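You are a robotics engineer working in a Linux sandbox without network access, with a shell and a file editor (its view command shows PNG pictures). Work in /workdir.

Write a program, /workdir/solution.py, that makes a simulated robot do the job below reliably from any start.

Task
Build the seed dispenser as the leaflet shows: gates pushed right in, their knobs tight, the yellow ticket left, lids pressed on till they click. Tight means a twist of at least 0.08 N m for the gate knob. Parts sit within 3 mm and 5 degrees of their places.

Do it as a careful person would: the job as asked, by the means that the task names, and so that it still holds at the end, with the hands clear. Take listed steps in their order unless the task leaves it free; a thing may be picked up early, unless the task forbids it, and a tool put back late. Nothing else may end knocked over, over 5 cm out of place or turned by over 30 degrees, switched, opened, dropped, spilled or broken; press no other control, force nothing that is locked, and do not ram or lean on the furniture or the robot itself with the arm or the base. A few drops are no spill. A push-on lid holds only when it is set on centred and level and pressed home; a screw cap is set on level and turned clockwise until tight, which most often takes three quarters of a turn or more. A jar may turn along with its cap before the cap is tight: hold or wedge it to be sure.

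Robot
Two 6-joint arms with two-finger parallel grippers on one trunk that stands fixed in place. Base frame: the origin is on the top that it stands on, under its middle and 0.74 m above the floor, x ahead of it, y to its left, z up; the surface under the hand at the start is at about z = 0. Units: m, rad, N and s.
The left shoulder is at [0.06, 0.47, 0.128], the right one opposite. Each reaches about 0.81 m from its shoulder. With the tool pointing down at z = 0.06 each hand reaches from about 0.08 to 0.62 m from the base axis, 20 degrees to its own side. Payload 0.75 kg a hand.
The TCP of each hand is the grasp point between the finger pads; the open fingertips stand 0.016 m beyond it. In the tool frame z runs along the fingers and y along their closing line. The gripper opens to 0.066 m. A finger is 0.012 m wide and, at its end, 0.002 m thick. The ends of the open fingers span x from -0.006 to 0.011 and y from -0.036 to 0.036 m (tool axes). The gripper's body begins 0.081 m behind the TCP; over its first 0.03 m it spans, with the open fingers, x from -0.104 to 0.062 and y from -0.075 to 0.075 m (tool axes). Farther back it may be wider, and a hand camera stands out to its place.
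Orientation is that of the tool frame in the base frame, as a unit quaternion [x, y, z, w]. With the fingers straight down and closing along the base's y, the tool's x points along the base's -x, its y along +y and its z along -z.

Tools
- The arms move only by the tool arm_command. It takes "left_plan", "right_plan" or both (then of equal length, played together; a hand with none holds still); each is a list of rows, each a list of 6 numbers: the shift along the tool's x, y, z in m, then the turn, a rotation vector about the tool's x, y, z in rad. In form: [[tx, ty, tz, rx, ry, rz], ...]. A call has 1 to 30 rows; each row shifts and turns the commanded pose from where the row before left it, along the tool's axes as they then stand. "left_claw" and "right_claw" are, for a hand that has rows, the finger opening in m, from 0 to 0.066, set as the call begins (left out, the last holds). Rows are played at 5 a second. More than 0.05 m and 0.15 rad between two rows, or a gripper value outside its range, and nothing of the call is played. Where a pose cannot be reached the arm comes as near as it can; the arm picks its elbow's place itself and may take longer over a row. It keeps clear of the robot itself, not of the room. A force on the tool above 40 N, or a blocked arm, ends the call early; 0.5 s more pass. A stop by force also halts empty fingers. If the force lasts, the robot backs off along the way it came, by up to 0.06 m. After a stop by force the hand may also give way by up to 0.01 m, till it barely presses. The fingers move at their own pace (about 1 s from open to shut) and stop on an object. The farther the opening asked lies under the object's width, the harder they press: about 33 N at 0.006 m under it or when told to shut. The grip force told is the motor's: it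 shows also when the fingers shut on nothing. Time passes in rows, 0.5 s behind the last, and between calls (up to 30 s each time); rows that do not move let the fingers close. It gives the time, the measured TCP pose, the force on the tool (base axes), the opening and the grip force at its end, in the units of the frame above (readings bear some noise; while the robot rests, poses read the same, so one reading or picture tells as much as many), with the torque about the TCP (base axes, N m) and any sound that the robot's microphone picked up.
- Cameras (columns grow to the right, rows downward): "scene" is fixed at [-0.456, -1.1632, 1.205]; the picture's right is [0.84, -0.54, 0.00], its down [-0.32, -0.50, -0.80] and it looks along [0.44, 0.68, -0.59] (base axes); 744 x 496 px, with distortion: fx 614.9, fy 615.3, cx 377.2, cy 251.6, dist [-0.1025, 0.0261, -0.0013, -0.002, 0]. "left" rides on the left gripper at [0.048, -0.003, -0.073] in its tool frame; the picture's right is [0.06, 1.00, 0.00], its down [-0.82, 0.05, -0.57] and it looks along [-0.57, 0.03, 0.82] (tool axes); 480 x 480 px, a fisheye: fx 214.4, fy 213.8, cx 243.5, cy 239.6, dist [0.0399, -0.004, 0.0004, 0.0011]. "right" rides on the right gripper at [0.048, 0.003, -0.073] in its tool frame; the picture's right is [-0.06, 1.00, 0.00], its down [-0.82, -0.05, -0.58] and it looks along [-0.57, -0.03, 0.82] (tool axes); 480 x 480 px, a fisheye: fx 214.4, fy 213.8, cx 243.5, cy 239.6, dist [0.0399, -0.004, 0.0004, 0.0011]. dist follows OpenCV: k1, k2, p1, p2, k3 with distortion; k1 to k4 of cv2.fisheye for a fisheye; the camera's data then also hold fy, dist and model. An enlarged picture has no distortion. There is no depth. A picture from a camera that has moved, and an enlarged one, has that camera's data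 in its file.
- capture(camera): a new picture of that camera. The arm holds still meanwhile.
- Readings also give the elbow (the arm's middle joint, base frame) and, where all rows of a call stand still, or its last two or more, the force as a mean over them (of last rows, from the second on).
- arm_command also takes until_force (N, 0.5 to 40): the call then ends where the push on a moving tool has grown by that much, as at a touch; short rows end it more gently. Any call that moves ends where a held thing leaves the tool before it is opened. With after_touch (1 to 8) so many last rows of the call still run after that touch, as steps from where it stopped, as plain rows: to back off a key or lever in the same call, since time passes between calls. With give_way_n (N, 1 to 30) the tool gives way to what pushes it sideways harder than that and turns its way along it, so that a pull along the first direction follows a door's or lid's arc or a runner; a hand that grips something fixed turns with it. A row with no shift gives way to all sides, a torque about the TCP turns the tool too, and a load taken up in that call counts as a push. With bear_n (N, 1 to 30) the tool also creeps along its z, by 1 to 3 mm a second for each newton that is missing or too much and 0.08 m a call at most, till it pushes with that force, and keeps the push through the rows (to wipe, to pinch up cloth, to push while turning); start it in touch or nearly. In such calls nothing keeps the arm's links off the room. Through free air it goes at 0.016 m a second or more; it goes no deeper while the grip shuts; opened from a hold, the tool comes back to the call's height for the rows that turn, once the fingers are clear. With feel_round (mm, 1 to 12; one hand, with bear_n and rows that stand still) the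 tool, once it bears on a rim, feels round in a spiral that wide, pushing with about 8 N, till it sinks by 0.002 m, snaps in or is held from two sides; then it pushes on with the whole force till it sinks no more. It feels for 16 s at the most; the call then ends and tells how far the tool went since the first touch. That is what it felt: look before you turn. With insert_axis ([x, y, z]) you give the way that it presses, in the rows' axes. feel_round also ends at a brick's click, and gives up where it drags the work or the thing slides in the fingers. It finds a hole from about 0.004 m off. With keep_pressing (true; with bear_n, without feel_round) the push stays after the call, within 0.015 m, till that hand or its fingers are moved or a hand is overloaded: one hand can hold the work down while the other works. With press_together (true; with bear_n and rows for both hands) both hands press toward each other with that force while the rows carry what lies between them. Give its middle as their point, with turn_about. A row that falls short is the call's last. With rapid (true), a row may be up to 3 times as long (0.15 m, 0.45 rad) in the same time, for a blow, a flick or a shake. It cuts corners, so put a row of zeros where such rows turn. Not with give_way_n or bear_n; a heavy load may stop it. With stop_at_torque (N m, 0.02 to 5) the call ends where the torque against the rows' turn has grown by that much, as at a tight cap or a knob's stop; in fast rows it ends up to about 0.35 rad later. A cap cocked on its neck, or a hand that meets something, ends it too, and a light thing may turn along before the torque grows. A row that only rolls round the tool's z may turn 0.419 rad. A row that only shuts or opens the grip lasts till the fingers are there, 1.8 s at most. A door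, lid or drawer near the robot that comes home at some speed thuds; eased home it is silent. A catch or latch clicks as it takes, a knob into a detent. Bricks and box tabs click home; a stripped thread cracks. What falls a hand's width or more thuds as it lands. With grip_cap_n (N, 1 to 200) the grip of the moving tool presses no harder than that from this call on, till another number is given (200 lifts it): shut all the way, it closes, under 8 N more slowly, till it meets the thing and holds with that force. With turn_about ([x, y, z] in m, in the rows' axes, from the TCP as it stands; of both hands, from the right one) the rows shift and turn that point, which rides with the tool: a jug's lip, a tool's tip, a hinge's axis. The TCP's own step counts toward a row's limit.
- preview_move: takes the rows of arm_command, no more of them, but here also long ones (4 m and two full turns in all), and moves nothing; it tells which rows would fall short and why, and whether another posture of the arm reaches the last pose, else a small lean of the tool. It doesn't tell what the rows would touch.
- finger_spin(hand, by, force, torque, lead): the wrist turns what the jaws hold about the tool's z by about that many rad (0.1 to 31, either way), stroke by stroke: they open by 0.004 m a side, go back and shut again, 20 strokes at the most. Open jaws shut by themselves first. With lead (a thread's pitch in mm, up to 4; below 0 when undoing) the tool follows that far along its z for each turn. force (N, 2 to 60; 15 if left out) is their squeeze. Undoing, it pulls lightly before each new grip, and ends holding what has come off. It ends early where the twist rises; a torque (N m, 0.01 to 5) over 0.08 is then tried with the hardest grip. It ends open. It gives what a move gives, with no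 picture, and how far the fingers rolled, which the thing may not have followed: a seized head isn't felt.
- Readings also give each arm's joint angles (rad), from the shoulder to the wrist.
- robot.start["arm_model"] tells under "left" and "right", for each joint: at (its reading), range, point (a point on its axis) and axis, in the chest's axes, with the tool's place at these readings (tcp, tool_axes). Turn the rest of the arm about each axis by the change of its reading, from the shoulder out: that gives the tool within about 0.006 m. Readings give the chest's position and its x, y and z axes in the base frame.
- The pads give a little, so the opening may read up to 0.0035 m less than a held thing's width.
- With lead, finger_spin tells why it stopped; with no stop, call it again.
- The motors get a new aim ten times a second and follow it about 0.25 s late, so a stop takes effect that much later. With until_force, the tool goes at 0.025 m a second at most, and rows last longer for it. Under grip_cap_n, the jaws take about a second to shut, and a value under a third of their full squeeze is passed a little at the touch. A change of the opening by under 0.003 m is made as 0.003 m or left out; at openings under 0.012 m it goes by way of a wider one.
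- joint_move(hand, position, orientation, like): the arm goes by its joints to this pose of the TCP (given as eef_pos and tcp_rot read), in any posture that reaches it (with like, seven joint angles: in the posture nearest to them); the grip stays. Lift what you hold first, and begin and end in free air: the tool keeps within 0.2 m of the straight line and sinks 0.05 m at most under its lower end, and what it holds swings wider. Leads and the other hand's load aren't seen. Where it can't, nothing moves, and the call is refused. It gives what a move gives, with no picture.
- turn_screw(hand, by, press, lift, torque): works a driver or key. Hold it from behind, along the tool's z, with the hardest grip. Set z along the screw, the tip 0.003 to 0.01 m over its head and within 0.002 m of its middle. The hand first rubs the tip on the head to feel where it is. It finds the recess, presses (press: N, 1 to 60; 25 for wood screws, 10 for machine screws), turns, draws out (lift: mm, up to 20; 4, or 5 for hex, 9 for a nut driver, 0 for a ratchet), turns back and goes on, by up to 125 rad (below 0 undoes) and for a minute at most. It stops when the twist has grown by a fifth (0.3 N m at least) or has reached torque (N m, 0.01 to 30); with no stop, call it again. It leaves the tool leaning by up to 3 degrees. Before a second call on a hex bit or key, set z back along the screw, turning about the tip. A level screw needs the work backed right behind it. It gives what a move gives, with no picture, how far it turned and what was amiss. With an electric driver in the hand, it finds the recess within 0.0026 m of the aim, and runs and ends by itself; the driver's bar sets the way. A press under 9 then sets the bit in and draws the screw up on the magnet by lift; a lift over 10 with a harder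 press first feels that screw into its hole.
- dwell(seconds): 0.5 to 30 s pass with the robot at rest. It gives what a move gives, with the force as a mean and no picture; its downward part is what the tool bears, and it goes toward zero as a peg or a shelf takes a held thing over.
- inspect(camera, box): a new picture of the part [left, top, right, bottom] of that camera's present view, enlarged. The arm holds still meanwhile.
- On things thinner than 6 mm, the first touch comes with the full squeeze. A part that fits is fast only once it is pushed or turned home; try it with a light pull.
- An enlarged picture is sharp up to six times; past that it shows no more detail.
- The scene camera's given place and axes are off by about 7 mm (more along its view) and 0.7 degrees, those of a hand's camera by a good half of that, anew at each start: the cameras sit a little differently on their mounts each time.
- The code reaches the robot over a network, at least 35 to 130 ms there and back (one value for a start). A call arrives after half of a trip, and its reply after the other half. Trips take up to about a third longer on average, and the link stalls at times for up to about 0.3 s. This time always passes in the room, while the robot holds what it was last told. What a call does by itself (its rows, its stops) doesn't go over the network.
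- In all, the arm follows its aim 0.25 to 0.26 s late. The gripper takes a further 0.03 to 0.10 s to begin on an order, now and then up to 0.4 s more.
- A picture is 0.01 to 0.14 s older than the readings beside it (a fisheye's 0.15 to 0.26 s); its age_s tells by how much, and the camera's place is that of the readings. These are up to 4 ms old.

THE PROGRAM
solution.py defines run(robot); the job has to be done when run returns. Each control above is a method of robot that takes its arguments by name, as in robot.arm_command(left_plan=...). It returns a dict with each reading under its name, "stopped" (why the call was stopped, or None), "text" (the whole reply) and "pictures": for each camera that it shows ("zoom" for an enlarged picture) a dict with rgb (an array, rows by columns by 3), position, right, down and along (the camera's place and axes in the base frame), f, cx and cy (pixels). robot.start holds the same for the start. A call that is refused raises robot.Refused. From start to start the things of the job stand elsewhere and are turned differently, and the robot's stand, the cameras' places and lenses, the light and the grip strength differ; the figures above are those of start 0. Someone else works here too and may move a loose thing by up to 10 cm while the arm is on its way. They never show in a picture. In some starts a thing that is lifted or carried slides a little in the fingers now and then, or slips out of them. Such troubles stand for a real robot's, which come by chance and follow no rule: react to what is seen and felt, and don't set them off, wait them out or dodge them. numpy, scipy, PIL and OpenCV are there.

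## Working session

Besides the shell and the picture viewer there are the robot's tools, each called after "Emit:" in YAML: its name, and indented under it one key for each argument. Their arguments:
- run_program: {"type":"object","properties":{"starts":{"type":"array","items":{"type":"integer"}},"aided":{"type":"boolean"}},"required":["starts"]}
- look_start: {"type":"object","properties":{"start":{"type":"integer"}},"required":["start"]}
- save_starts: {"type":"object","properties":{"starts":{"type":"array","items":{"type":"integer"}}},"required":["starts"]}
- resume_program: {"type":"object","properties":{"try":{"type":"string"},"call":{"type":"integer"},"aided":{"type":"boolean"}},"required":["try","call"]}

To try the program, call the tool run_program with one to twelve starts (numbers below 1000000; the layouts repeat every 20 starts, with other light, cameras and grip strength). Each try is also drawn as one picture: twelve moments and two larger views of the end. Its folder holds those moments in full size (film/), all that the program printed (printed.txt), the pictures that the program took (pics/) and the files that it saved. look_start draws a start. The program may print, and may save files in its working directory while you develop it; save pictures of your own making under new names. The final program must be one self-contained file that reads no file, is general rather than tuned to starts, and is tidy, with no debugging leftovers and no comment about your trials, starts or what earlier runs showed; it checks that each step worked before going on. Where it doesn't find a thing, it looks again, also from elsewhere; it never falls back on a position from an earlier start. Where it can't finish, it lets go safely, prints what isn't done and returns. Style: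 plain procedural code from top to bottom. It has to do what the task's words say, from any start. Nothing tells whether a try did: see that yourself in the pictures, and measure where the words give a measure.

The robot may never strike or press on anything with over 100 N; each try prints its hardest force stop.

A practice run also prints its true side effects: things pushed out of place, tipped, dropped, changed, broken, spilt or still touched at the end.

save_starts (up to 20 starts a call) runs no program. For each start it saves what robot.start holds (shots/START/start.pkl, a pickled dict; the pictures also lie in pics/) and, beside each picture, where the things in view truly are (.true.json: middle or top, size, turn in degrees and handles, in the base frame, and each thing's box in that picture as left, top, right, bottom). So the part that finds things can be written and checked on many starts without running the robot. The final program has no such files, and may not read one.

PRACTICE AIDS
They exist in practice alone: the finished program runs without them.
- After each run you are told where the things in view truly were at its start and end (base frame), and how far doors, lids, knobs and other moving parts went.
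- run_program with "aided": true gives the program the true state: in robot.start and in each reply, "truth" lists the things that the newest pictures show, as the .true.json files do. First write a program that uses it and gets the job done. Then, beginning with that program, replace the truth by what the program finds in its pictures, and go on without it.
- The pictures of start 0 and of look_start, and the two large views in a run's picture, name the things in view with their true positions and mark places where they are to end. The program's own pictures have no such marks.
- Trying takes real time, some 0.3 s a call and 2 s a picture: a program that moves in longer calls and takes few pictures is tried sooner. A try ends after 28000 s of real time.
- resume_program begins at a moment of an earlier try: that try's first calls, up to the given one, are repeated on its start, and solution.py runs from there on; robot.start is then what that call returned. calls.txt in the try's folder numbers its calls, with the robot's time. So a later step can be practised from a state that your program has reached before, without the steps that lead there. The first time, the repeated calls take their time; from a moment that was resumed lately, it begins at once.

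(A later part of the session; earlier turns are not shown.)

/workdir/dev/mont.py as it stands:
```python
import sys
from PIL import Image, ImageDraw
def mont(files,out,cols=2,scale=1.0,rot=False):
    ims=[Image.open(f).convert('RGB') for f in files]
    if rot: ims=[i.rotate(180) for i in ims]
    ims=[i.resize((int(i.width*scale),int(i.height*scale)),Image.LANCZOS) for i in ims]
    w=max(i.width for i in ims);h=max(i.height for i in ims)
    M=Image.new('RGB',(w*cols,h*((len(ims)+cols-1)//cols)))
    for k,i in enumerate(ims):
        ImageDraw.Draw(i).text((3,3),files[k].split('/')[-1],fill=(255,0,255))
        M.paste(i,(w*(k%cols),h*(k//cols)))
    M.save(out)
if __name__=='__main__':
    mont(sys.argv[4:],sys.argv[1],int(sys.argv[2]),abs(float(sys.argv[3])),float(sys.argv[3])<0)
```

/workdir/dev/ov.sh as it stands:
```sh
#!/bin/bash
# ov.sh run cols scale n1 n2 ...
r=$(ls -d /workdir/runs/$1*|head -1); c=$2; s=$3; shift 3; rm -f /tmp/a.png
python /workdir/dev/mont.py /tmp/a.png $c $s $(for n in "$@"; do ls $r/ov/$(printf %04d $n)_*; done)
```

```bash
cd /workdir; cut -c1-170 runs/027_start1/printed.txt | head -46; dev/ov.sh 027 4 0.8 1 4 6 7 9 14 15 20 21 23 26 27
```

```text
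[775 1075s] STEP pane -1
[776 1081s] GRASP right pane 1 grip [  0. -19.  40.] yaw 90 tilt 60 [ 448. -253.    6.    0.   -0.    4.]
[779 1091s]   accept #1 r rack m=0.54 n=727 d [ 3.3  0.3 -0.5  1.   0.1 -0. ] sd [2.  1.6 1.3 0.4 0.3 0.6]
[779 1091s]   accept #2 r pane 1 m=0.76 n=134 d [-0.1 -0.1 -0.1  0.4 -2.2  0.6] sd [0.6 0.6 0.4 1.2 1.2 0.6]
[781 1092s]   accept #3 r rack m=0.67 n=641 d [0.1 0.2 0.  0.3 0.  0.1] sd [0.8 0.8 0.4 0.2 0.2 0.5]
[781 1092s]   accept #4 r pane 1 m=0.79 n=130 d [ 0.1 -0.1 -0.1  0.1 -0.2  0.2] sd [0.4 0.6 0.3 0.5 0.3 0.3]
[787 1098s]   opening 1.8 grip 32.6
[789 1100s]   accept #5 r pane 1 m=0.78 n=78 d [ 0.  -1.4  0.  -0.7 -0.   0. ] sd [0.8 2.1 1.7 2.  1.  1. ]
[789 1100s]   in hand [-0.3 -0.  -0.8 -0.   0.6 -0. ]
[791 1106s]   accept #6 r pane 1 m=0.80 n=88 d [-0.1  0.1  0.1  0.3  0.   0.2] sd [0.4 1.4 1.2 1.9 0.4 0.7]
[791 1106s]   in hand [-0.4  0.  -0.8 -0.2  0.4 -0.1]
[791 1106s] GRASP left pane 1 grip [ 0.  2. 59.] yaw -90 tilt 40 [221. -63. 229. -16.   0.  -0.]
[793 1111s]   accept #7 l pane 1 m=0.59 n=170 d [ 0.4 -0.8 -0.9 -0.7  0.  -0.2] sd [1.6 1.9 1.5 1.7 0.5 0.5]
[795 1112s]   accept #8 l pane 1 m=0.53 n=168 d [-0.  -0.2  0.1 -0.3  0.  -0. ] sd [0.4 0.9 0.6 1.2 0.2 0.2]
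[801 1118s]   opening 1.8 grip 32.8
[805 1122s]   accept #9 l pane 1 m=0.67 n=160 d [ 0.5  5.2  0.9  2.3 -0.6  0.6] sd [1.1 2.6 1.5 2.  1.  1. ]
[805 1122s]   in hand [ 0.8 -0.1 -2.4 -0.8  2.4 -0.1]
[805 1122s] CHECKPOINT holding pane 1 call 805 real 56 cpu 3
[806 1126s]     mv go 87.8 aside [-3.1  3.   0. ] turn [ 0.2  0.4 -1.2] F [-4.2, 3.9, -2.4] M [0.05, 0.08, -0.07] e [ 0.3  0.   0.2 -0.6 -1.3  0.8] op 1.8
[809 1130s]   accept #10 l foot m=0.38 n=2334 d [ 1.1 -0.   0.  -0.2  0.   0. ] sd [2.1 2.1 0.9 0.3 0.3 0.5]
[809 1130s]   accept #11 l hopper 1 m=0.46 n=1375 d [ 0.1  0.3  0.1  0.1  0.  -0. ] sd [0.7 0.6 0.7 0.6 0.6 0.6]
[809 1130s]   accept #12 r foot m=0.47 n=2709 d [ 0.6  0.1  0.6  0.  -0.2  0.3] sd [2.  2.  1.1 0.3 0.3 0.4]
[809 1130s]   accept #13 r hopper 1 m=0.52 n=1260 d [ 0.2 -0.1  0.3  0.1 -0.3  0. ] sd [0.5 0.5 0.5 0.3 0.3 0.3]
[809 1130s]   accept #14 l pane 1 m=0.51 n=162 d [ 0.  -3.   1.3 -2.8 -0.1  0. ] sd [0.4 2.1 1.2 1.7 0.4 0.4]
[809 1130s]   accept #15 r pane 1 m=0.63 n=133 d [-0.2 -0.1 -0.6  0.7  0.   0.2] sd [0.5 0.7 0.6 0.6 0.3 0.3]
[809 1130s]   LOOK pane 1 m=0.63 go 88.7 aside [-3.8 -1.3  0. ] turn [-1.9  0.4 -1.1]
[810 1132s]     mv go 79.4 aside [-0.1 -0.   0. ] turn [0.1 0.1 0.2] F [-3.4, 4.3, -2.8] M [0.01, 0.12, -0.06] e [ 0.3  0.   0.4 -0.6 -1.3  0.7] op 1.8
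[811 1133s]     mv go 76.9 aside [ 1.2 -1.4  0. ] turn [ 0.1 -0.2  0.3] F [5.9, -5.7, 3.1] M [0.12, 0.04, -0.04] e [ 0.2 -1.2  1.1 -0.2 -1.3  0.3] op 1.8
[813 1133s]   NO MATCH #16 l ['foot', 'pan', 'bracket', 'grid', 'panel 1', 'panel 2', 'gate 1', 'gate 2', 'spout 1', 'spout 2', 'hopper 1', 'knob 1', 'knob 2'] 0.32289297
[813 1133s]   accept #17 l hopper 1 m=0.38 n=1356 d [-0.   0.3 -0.9 -0.   0.1 -0. ] sd [0.3 0.3 0.3 0.2 0.2 0.2]
[813 1133s]   accept #18 r foot m=0.48 n=2636 d [-0.3 -0.1 -0.1 -0.   0.1  0. ] sd [0.5 0.5 0.3 0.1 0.1 0.2]
[813 1133s]   accept #19 r hopper 1 m=0.54 n=1216 d [ 0.  -0.1  0.   0.1 -0.1 -0.1] sd [0.3 0.3 0.3 0.2 0.2 0.2]
[813 1133s]   accept #21 r pane 1 m=0.73 n=143 d [ 0.3  0.5  0.   0.2 -0.1  0.1] sd [0.3 0.4 0.3 0.3 0.3 0.2]
[813 1133s]   LOOK pane 1 m=0.73 go 77.3 aside [ 1.2 -1.4  0. ] turn [ 0.2 -0.2  0.4]
[814 1135s]     mv go 69.8 aside [ 0.2 -0.5  0. ] turn [ 0.4 -0.1 -0.2] F [6.4, -6.3, 3.8] M [0.15, 0.04, -0.04] e [ 0.1 -1.5  1.  -0.3 -1.3  0.8] op 1.8
[815 1136s]     mv go 69.7 aside [-0.  -0.5  0. ] turn [ 0.4 -0.1 -0.2] F [6.4, -5.1, 4.2] M [0.12, 0.06, -0.04] e [-0.  -1.6  1.3 -0.2 -1.5  0.7] op 1.8
[816 1136s]     mv go 69.0 aside [0.1 0.3 0. ] turn [ 0.4 -0.1 -0.2] F [5.6, -5.0, 3.9] M [0.11, 0.06, -0.05] e [-0.  -1.7  1.5 -0.1 -1.7  0.8] op 1.8
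[817 1137s]     mv go 67.2 aside [-0.1  0.6  0. ] turn [ 0.4 -0.1 -0.1] F [7.4, -6.3, 3.7] M [0.11, 0.03, -0.07] e [-0.  -1.7  1.6 -0.  -1.8  0.7] op 1.8
[818 1138s]     mv go 64.8 aside [ 0.  -0.5  0. ] turn [0.1 0.1 0.1] F [5.5, -5.6, 3.7] M [0.14, 0.04, 0.01] e [ 0.  -1.6  1.3 -0.2 -1.5  0.6] op 1.8
[819 1139s]     mv go 63.3 aside [-0.3  0.3  0. ] turn [-0.  -0.1  0.3] F [6.8, -6.2, 3.2] M [0.12, 0.04, -0.03] e [-0.  -1.3  0.8 -0.1 -1.1  0.6] op 1.8
[819 1139s] ENTER pane 1 True go 63.3 aside [-0.3  0.3  0. ] turn [-0.  -0.1  0.3]
[819 1139s] ENTER pane 1 True go 63.3 aside [-0.3  0.3  0. ] turn [-0.  -0.1  0.3]
[820 1142s]     mv go 23.4 aside [-0.4 -0.1  0. ] turn [-0.1 -0.2 -0.3] F [4.8, -4.3, 1.7] M [0.08, 0.05, -0.05] e [-0.  -1.2  1.2 -0.1 -1.4  0.8] op 1.8
[821 1142s]     mv go 23.1 aside [-2.4  1.6  0. ] turn [ 0.  -0.  -1.3] F [-3.4, 1.8, -2.0] M [-0.04, -0.13, 0.03] e [ 0.2 -0.   0.  -0.4 -0.8  0.9] op 1.8
[826 1147s]   accept #22 l foot m=0.40 n=2192 d [-0.  -0.3  0.6  0.   0.  -0.7] sd [1.1 1.1 0.6 0.2 0.2 0.2]
[826 1147s]   accept #23 l hopper 1 m=0.48 n=1324 d [-0.3 -0.3  0.1 -0.1 -0.  -0.7] sd [0.3 0.3 0.3 0.2 0.2 0.2]
```

View /tmp/a.png

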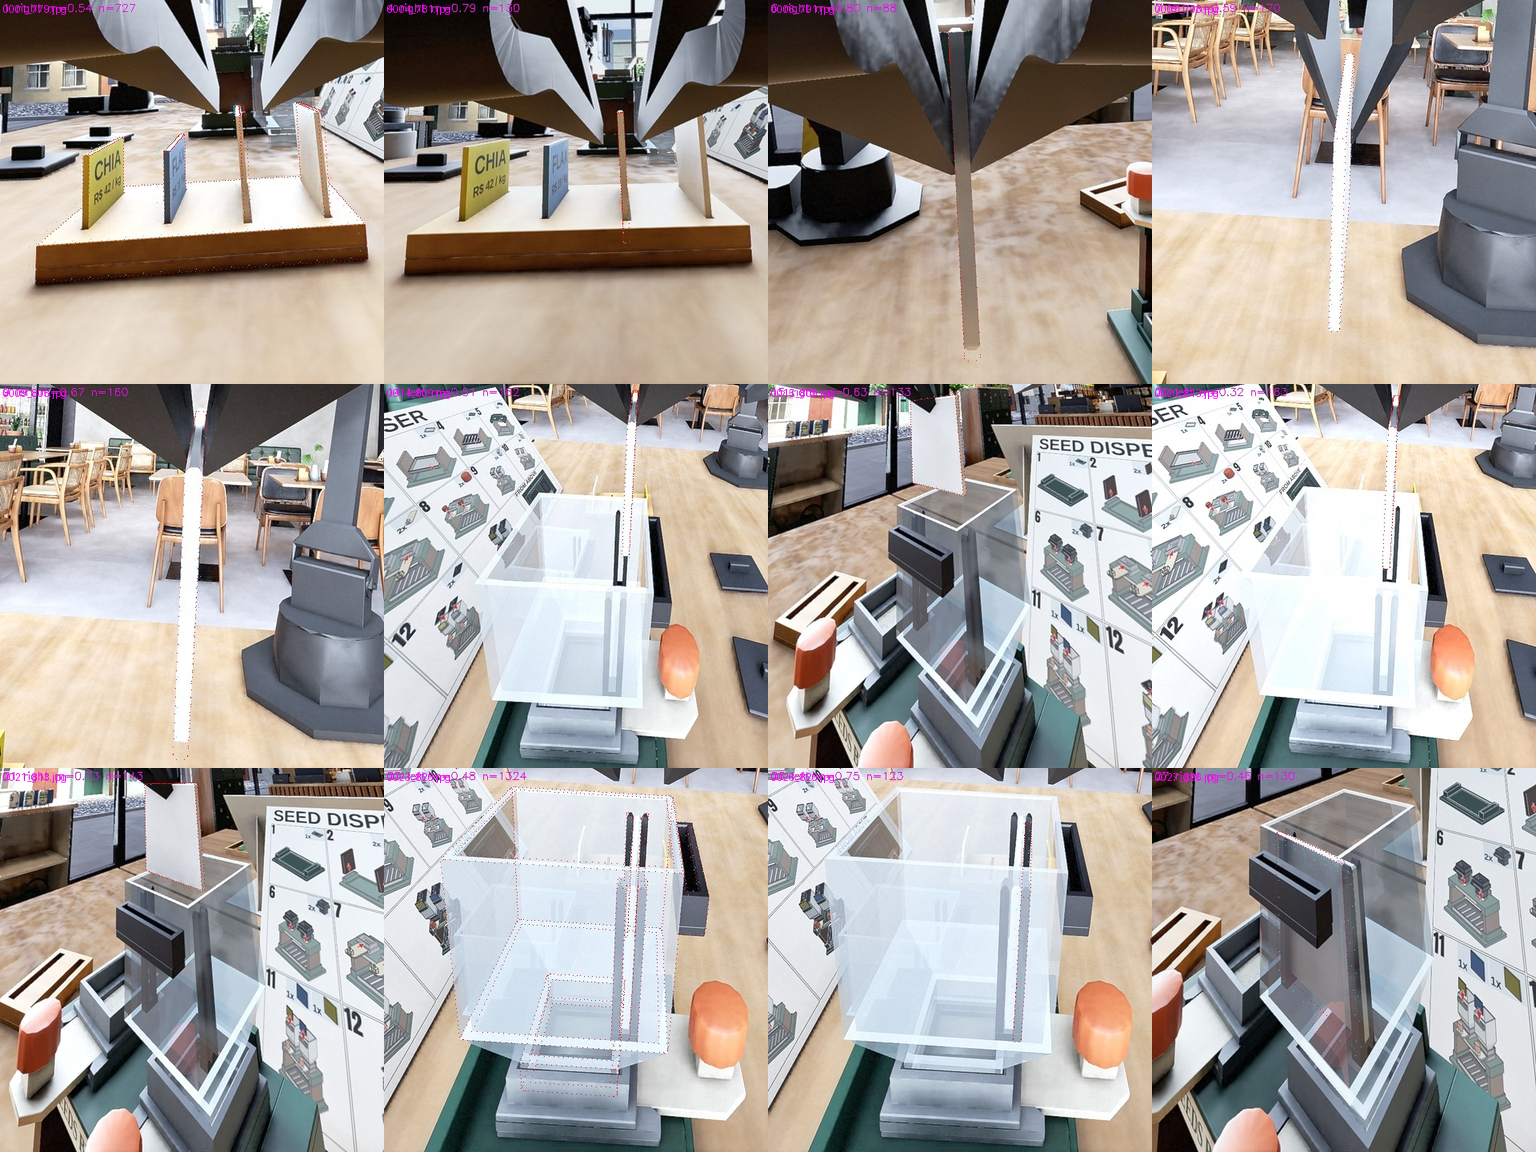

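```bash
cd /workdir; wc -l src/*.py dev/*; cat src/a_geom.py src/b_parts.py
```

```text
   179 src/a_geom.py
    72 src/b_parts.py
    82 src/c_kin.py
   210 src/d_edge.py
   159 src/e_belief.py
   257 src/f_move.py
   152 src/g_look.py
   130 src/h_find.py
   153 src/i_plan.py
   142 src/j_take.py
   233 src/k_fit.py
    54 dev/base.py
     3 dev/build.sh
  1441 dev/cal1.pkl
  1409 dev/cal2.pkl
   211 dev/edge.py
    55 dev/exp1.py
    14 dev/exp2.py
    10 dev/exp3.py
    27 dev/exp4.py
    27 dev/exp5.py
   161 dev/geom.py
     5 dev/go.sh
     6 dev/gridv.py
    18 dev/kin.py
     1 dev/main.py
    49 dev/mock.py
    54 dev/models0.py
    14 dev/mont.py
     4 dev/ov.sh
     0 dev/par.json
    33 dev/pfit.py
    10 dev/ph.py
    34 dev/plan_test.py
     3 dev/sub.py
    11 dev/t1.py
    19 dev/t10.py
    10 dev/t2.py
    10 dev/t3.py
    26 dev/t4.py
     6 dev/t5.py
    10 dev/t6.py
    29 dev/t7.py
    10 dev/t8.py
    18 dev/t9.py
    29 dev/tools.py
    11 dev/u1.py
    21 dev/u2.py
    23 dev/u3.py
    28 dev/u4.py
    24 dev/u5.py
    37 dev/u6.py
    22 dev/v1.py
    19 dev/v2.py
   117 dev/z_dev.py
  5892 total
from itertools import product
from types import SimpleNamespace

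import cv2
import numpy as np
from scipy.spatial import ConvexHull
from scipy.spatial.transform import Rotation

MM = 0.001
DEG = np.pi / 180


# ---------------------------------------------------------------- poses

def turn(vector):
    return cv2.Rodrigues(np.array(vector, float))[0]


def pose(x=0.0, y=0.0, z=0.0, yaw=0.0, pitch=0.0, roll=0.0):
    """A 4x4 pose from a place in m and angles in degrees."""
    T = np.eye(4)
    T[:3, :3] = turn([0, 0, yaw * DEG]) @ turn([0, pitch * DEG, 0]) @ turn([roll * DEG, 0, 0])
    T[:3, 3] = x, y, z
    return T


def inv(T):
    U = np.eye(4)
    U[:3, :3] = T[:3, :3].T
    U[:3, 3] = -T[:3, :3].T @ T[:3, 3]
    return U


def carry(T, points):
    return np.asarray(points) @ T[:3, :3].T + T[:3, 3]


def twist(d):
    """The pose made of the shift d[:3] and the rotation vector d[3:]."""
    T = np.eye(4)
    T[:3, :3] = turn(d[3:])
    T[:3, 3] = d[:3]
    return T


def untwist(T):
    sine = 0.5 * np.array([T[2, 1] - T[1, 2], T[0, 2] - T[2, 0], T[1, 0] - T[0, 1]])
    angle = np.arctan2(np.linalg.norm(sine), 0.5 * (np.trace(T[:3, :3]) - 1))
    vector = sine / np.sinc(angle / np.pi) if angle < 3 else Rotation.from_matrix(T[:3, :3]).as_rotvec()
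    return np.concatenate([T[:3, 3], vector])


def skew(v):
    return np.array([[0, -v[2], v[1]], [v[2], 0, -v[0]], [-v[1], v[0], 0]])


def adjoint(T):
    """Takes a small motion in the frame T to the same motion in T's parent frame."""
    A = np.zeros((6, 6))
    A[:3, :3] = A[3:, 3:] = T[:3, :3]
    A[:3, 3:] = skew(T[:3, 3]) @ T[:3, :3]
    return A


def spread(shift, angle):
    """A pose covariance from standard deviations in mm and degrees."""
    return np.diag(np.r_[np.ones(3) * shift * MM, np.ones(3) * angle * DEG] ** 2)


def yaw_of(T):
    return np.degrees(np.arctan2(T[1, 0], T[0, 0]))


# ---------------------------------------------------------------- solid models

def box(x0, x1, y0, y1, z0, z1):
    return [(x, y, z) for x in (x0, x1) for y in (y0, y1) for z in (z0, z1)]


def slab(x, y, dx, dy, z0, z1):
    return box(x - dx / 2, x + dx / 2, y - dy / 2, y + dy / 2, z0, z1)


def prism(outline, z0, z1):
    return [(x, y, z) for x, y in outline for z in (z0, z1)]


def frame(x, y, dx, dy, hx, hy, z0, z1, bevel=0.0):
    """Four walls, dx by dy outside, round a hole of hx by hy whose upper edge may be bevelled."""
    def section(outer, inner):
        top = [(inner / 2, z1 - bevel), (inner / 2 + bevel, z1)] if bevel else [(inner / 2, z1)]
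        return [(inner / 2, z0), (outer / 2, z0), (outer / 2, z1)] + top
    return [[(x + s * a, y + b, z) for a, z in section(dx, hx) for b in (-dy / 2, dy / 2)] for s in (-1, 1)] + \
           [[(x + b, y + s * a, z) for a, z in section(dy, hy) for b in (-dx / 2, dx / 2)] for s in (-1, 1)]


def faces_of(corners):
    planes = []
    for plane in ConvexHull(corners).equations:
        if not any(np.allclose(plane, other, atol=1e-6) for other in planes):
            planes.append(plane)
    return np.array(planes)


def stack_planes(solids):
    planes = [faces_of(corners) for corners in solids]
    most = max(len(p) for p in planes)
    return np.array([np.vstack([p] + [p[:1]] * (most - len(p))) for p in planes])


def build_model(solids, clear=(), spacing=2.0):
    """Points along the creases of a union of convex solids, given by their corners in mm."""
    every = [np.array(s, float) * MM for s in list(solids) + list(clear)]
    planes = stack_planes(every)
    points, tangents = [], []
    for corners in every:
        faces = faces_of(corners)
        on = np.abs(corners @ faces[:, :3].T + faces[:, 3]) < 1e-7
        for i in range(len(corners)):
            for j in range(i):
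                if (on[i] & on[j]).sum() < 2:
                    continue
                way = corners[j] - corners[i]
                length = np.linalg.norm(way)
                count = int(round(length / (spacing * MM)))
                for t in (np.arange(count) + 0.5) / max(count, 1):
                    points.append(corners[i] + t * way)
                    tangents.append(way / length)
    points, tangents = np.array(points), np.array(tangents)
    u = np.cross(tangents, np.eye(3)[np.abs(tangents).argmin(1)])
    u /= np.linalg.norm(u, axis=1, keepdims=True)
    v = np.cross(tangents, u)
    filled = np.zeros(len(points), int)
    for a in (np.arange(24) + 0.5) * np.pi / 12:
        probe = points + 0.1 * MM * (np.cos(a) * u + np.sin(a) * v)
        filled += ((planes[:, :, :3] @ probe.T + planes[:, :, 3:]).max(1) < 0).any(0)
    keep = np.flatnonzero((filled != 12) & (filled < 24))
    cells = np.c_[np.round(points[keep] / (0.5 * MM)), np.round(np.abs(tangents[keep]))]
    keep = keep[np.sort(np.unique(cells, axis=0, return_index=True)[1])]
    corners = np.vstack(every)
    return {"points": points[keep], "tangents": tangents[keep], "opaque": planes[:len(solids)], "planes": planes,
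            "low": corners.min(0), "high": corners.max(0)}


def hidden(points, eye, planes):
    """Which points a set of convex solids hides from the eye."""
    if not len(planes) or not len(points):
        return np.zeros(len(points), bool)
    a = (planes[:, :, :3] @ points.T + planes[:, :, 3:] + 0.05 * MM).astype(np.float32)
    b = (planes[:, :, :3] @ eye + planes[:, :, 3]).astype(np.float32)[:, :, None]
    closing = a - b
    t = a / np.where(np.abs(closing) < 1e-9, -1e-9, closing)
    enter = np.where(closing > 1e-9, t, 0).max(1).clip(0)
    leave = np.where(closing > 1e-9, 1, t).min(1).clip(None, 1)
    return (enter < leave).any(0)


def merge(placed):
    """One model made of several (model, pose) pairs."""
    most = max(m["opaque"].shape[1] for m, T in placed)
    opaque = [np.concatenate([m["opaque"]] + [m["opaque"][:, :1]] * (most - m["opaque"].shape[1]), 1) @ inv(T)
              for m, T in placed]
    points = np.vstack([carry(T, m["points"]) for m, T in placed])
    return {"points": points, "opaque": np.vstack(opaque), "low": points.min(0), "high": points.max(0),
            "tangents": np.vstack([m["tangents"] @ T[:3, :3].T for m, T in placed])}


def corners_of(model):
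    return np.array(box(*np.c_[model["low"], model["high"]].ravel()))


def middle_of(model):
    return (model["low"] + model["high"]) / 2


def radius_of(model):
    return np.linalg.norm(model["high"] - model["low"]) / 2


# ---------------------------------------------------------------- the parts (mm; x away from the front, y left, z up)

def ring(x, radius, count):
    return [(x + radius * np.cos(a), radius * np.sin(a)) for a in np.arange(count) * 2 * np.pi / count]


SIDES = (1, -1)
SHAPES = {
    "foot": [slab(0, 0, 139, 199, 0, 12)] + frame(0, 0, 107, 148, 102, 142, 12, 17)
    + [wall for s in SIDES for wall in frame(0, s * 84, 98.8, 20.8, 90.8, 12.8, 12, 36, 1)],
    "panel": [slab(0, 0, 90, 12, 1, 111) + slab(0, 0, 88, 10, 0, 112)],
    "pan": [slab(0, 0, 100, 140, 0, 4)] + frame(0, 0, 100, 140, 95.6, 135.6, 0, 18),
    "grid": frame(0, 0, 93, 133, 85.5, 126, 0, 13) + [slab(0, k * 21.2, 93, 4, 0, 13) for k in range(-2, 3)],
    "bracket": [box(-49, 49, -26.3, 26.3, 15.5, 30), box(41, 45, -59, 59, 30, 48)]
    + [solid for s in SIDES for solid in (box(s * 18.8, s * 49, -94, 94, 15.5, 30), box(-49, 49, s * 63.7, s * 94, 15.5, 30),
                                          box(-49, 49, s * 74.6, s * 94, 0, 30))],
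    "spout": frame(0, 0, 36, 36, 28, 28, 0, 36) + frame(0, 0, 56, 56, 28, 28, 36, 39.6)
    + frame(0, 0, 56, 56, 28, 28, 45.2, 49) + frame(0, 0, 49, 49, 41, 41, 49, 64, 1)
    + [box(-38, -28, -28, 28, 36, 39.6), box(22, 28, -28, 28, 39.6, 45.2)]
    + [prism([(-38, s * 28), (-38, s * 23), (-34, s * 20.5), (28, s * 20.5), (28, s * 28)], 39.6, 45.2) for s in SIDES],
    "gate": [prism([(x, s * y) for x, y in ((-49, 12), (-39, 20), (46, 20), (49, 17)) for s in SIDES], 0, 3.8),
             slab(-36, 0, 15.7, 15.7, 3.8, 17), prism(ring(-36, 3, 6), 17, 27)],
    "knob": [[(x, y, z) for radius, z in ((13, 0), (12.1, 19)) for x, y in ring(0, radius, 12)]],
    "hopper": frame(-42.6, 0, 9.8, 50, 3.8, 43.8, 88.5, 104, 0.8) + [slab(-42.6, 0, 9.8, 50, 88.5, 90.5)]
    + [[(-22 + k * x, s * y, z) for x, z in ((1.9, 40), (4.9, 40), (4.9, 107), (3.9, 107), (1.9, 105)) for y in (22, 26)]
       for k in SIDES for s in SIDES],
    "pane": [slab(0, 0, 3, 51, 0, 62)],
    "ticket": [slab(0, 0, 3, 43, 0, 45)],
    "lid": [slab(0, 0, 68.5, 50.5, 0, 6.5), slab(0, 0, 75.6, 57.6, 6.5, 8.9), slab(0, 0, 30.3, 6.9, 8.9, 23)],
    "block": [slab(0, 0, 112, 80, 0, 23.6)],
    "rack": [slab(0, 0, 151, 65, 0, 15.7)],
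}
SEE_THROUGH = {"hopper": frame(0, 0, 76, 58, 70, 52, 40, 115) + frame(0, 0, 40, 40, 34, 34, 0, 15.7)}
MODELS = {kind: build_model(solids, SEE_THROUGH.get(kind, ())) for kind, solids in SHAPES.items()}
# Only the knob's rims show as edges, not its flutes.
MODELS["knob"] = build_model(SHAPES["knob"], spacing=1.0)
RIMS = np.abs(MODELS["knob"]["tangents"][:, 2]) < 0.5
MODELS["knob"].update({key: MODELS["knob"][key][RIMS] for key in ("points", "tangents")})

# What stands in the two holders at the start.
CONTENTS = {
    "block": [("panel 1", pose(0, 0.024, 0.006)), ("panel 2", pose(0, -0.024, 0.006))],
    "rack": [(name, pose(x, 0, 0.006)) for name, x in
             (("ticket 1", -0.06), ("ticket 2", -0.02), ("pane 1", 0.02), ("pane 2", 0.06))],
}

# The hand in the tool frame. A finger's y counts outward from its tip's face.
FINGER_LINES = [((8.95, 0, 16), (-1.14, 0, 16)), ((-1.14, 0, 16), (-19.08, 5.02, -36)),
                ((9, 1.38, 16), (14.22, 13.14, -10)), ((8.95, 0, 16), (15.97, 3.88, -20)),
                ((2.8, 1.76, -1.69), (6.25, 3.75, -20)), ((2.8, 1.76, -1.69), (-7.07, 4.57, -30))]
FINGER = [[(x, y, 16.3) for x in (-1.5, 9.3) for y in (0, 1.6)] + [(x, y, -45) for x in (-23, 25) for y in (5.5, 27)],
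          box(-24, 28, 6, 28, -81, -45)]
FINGERS = {s: build_model([np.multiply(solid, (1, s, 1)) for solid in FINGER], spacing=3.5) for s in SIDES}
PALM = build_model([box(-23, 23, -75, 75, -118, -81), box(20, 62, -10, 10, -106, -82), box(-108, -20, -24, 24, -152, -105),
                    box(-30, 30, -36, 36, -230, -118)], spacing=9)
ARM_LINK = build_model([box(-34, 34, -34, 34, 20, 330)], spacing=20)
POLE = build_model([slab(20, 0, 60, 60, 0, 1000), slab(20, 0, 130, 130, 0, 50)], spacing=100)


def kind_of(name):
    return name.split()[0]


def finger_creases(opening):
    """The creases of both fingers that the hand's own camera sees."""
    lines = np.array([np.add(line, (0, opening / MM / 2, 0)) * (1, s, 1) for line in FINGER_LINES for s in SIDES]) * MM
    way = lines[:, 1] - lines[:, 0]
    points = (lines[:, :1] + np.linspace(0.06, 0.97, 20)[:, None] * way[:, None]).reshape(-1, 3)
    return {"points": points, "tangents": np.repeat(way / np.linalg.norm(way, axis=1, keepdims=True), 20, 0),
            "opaque": np.zeros((0, 4, 4)), "low": points.min(0), "high": points.max(0)}
```

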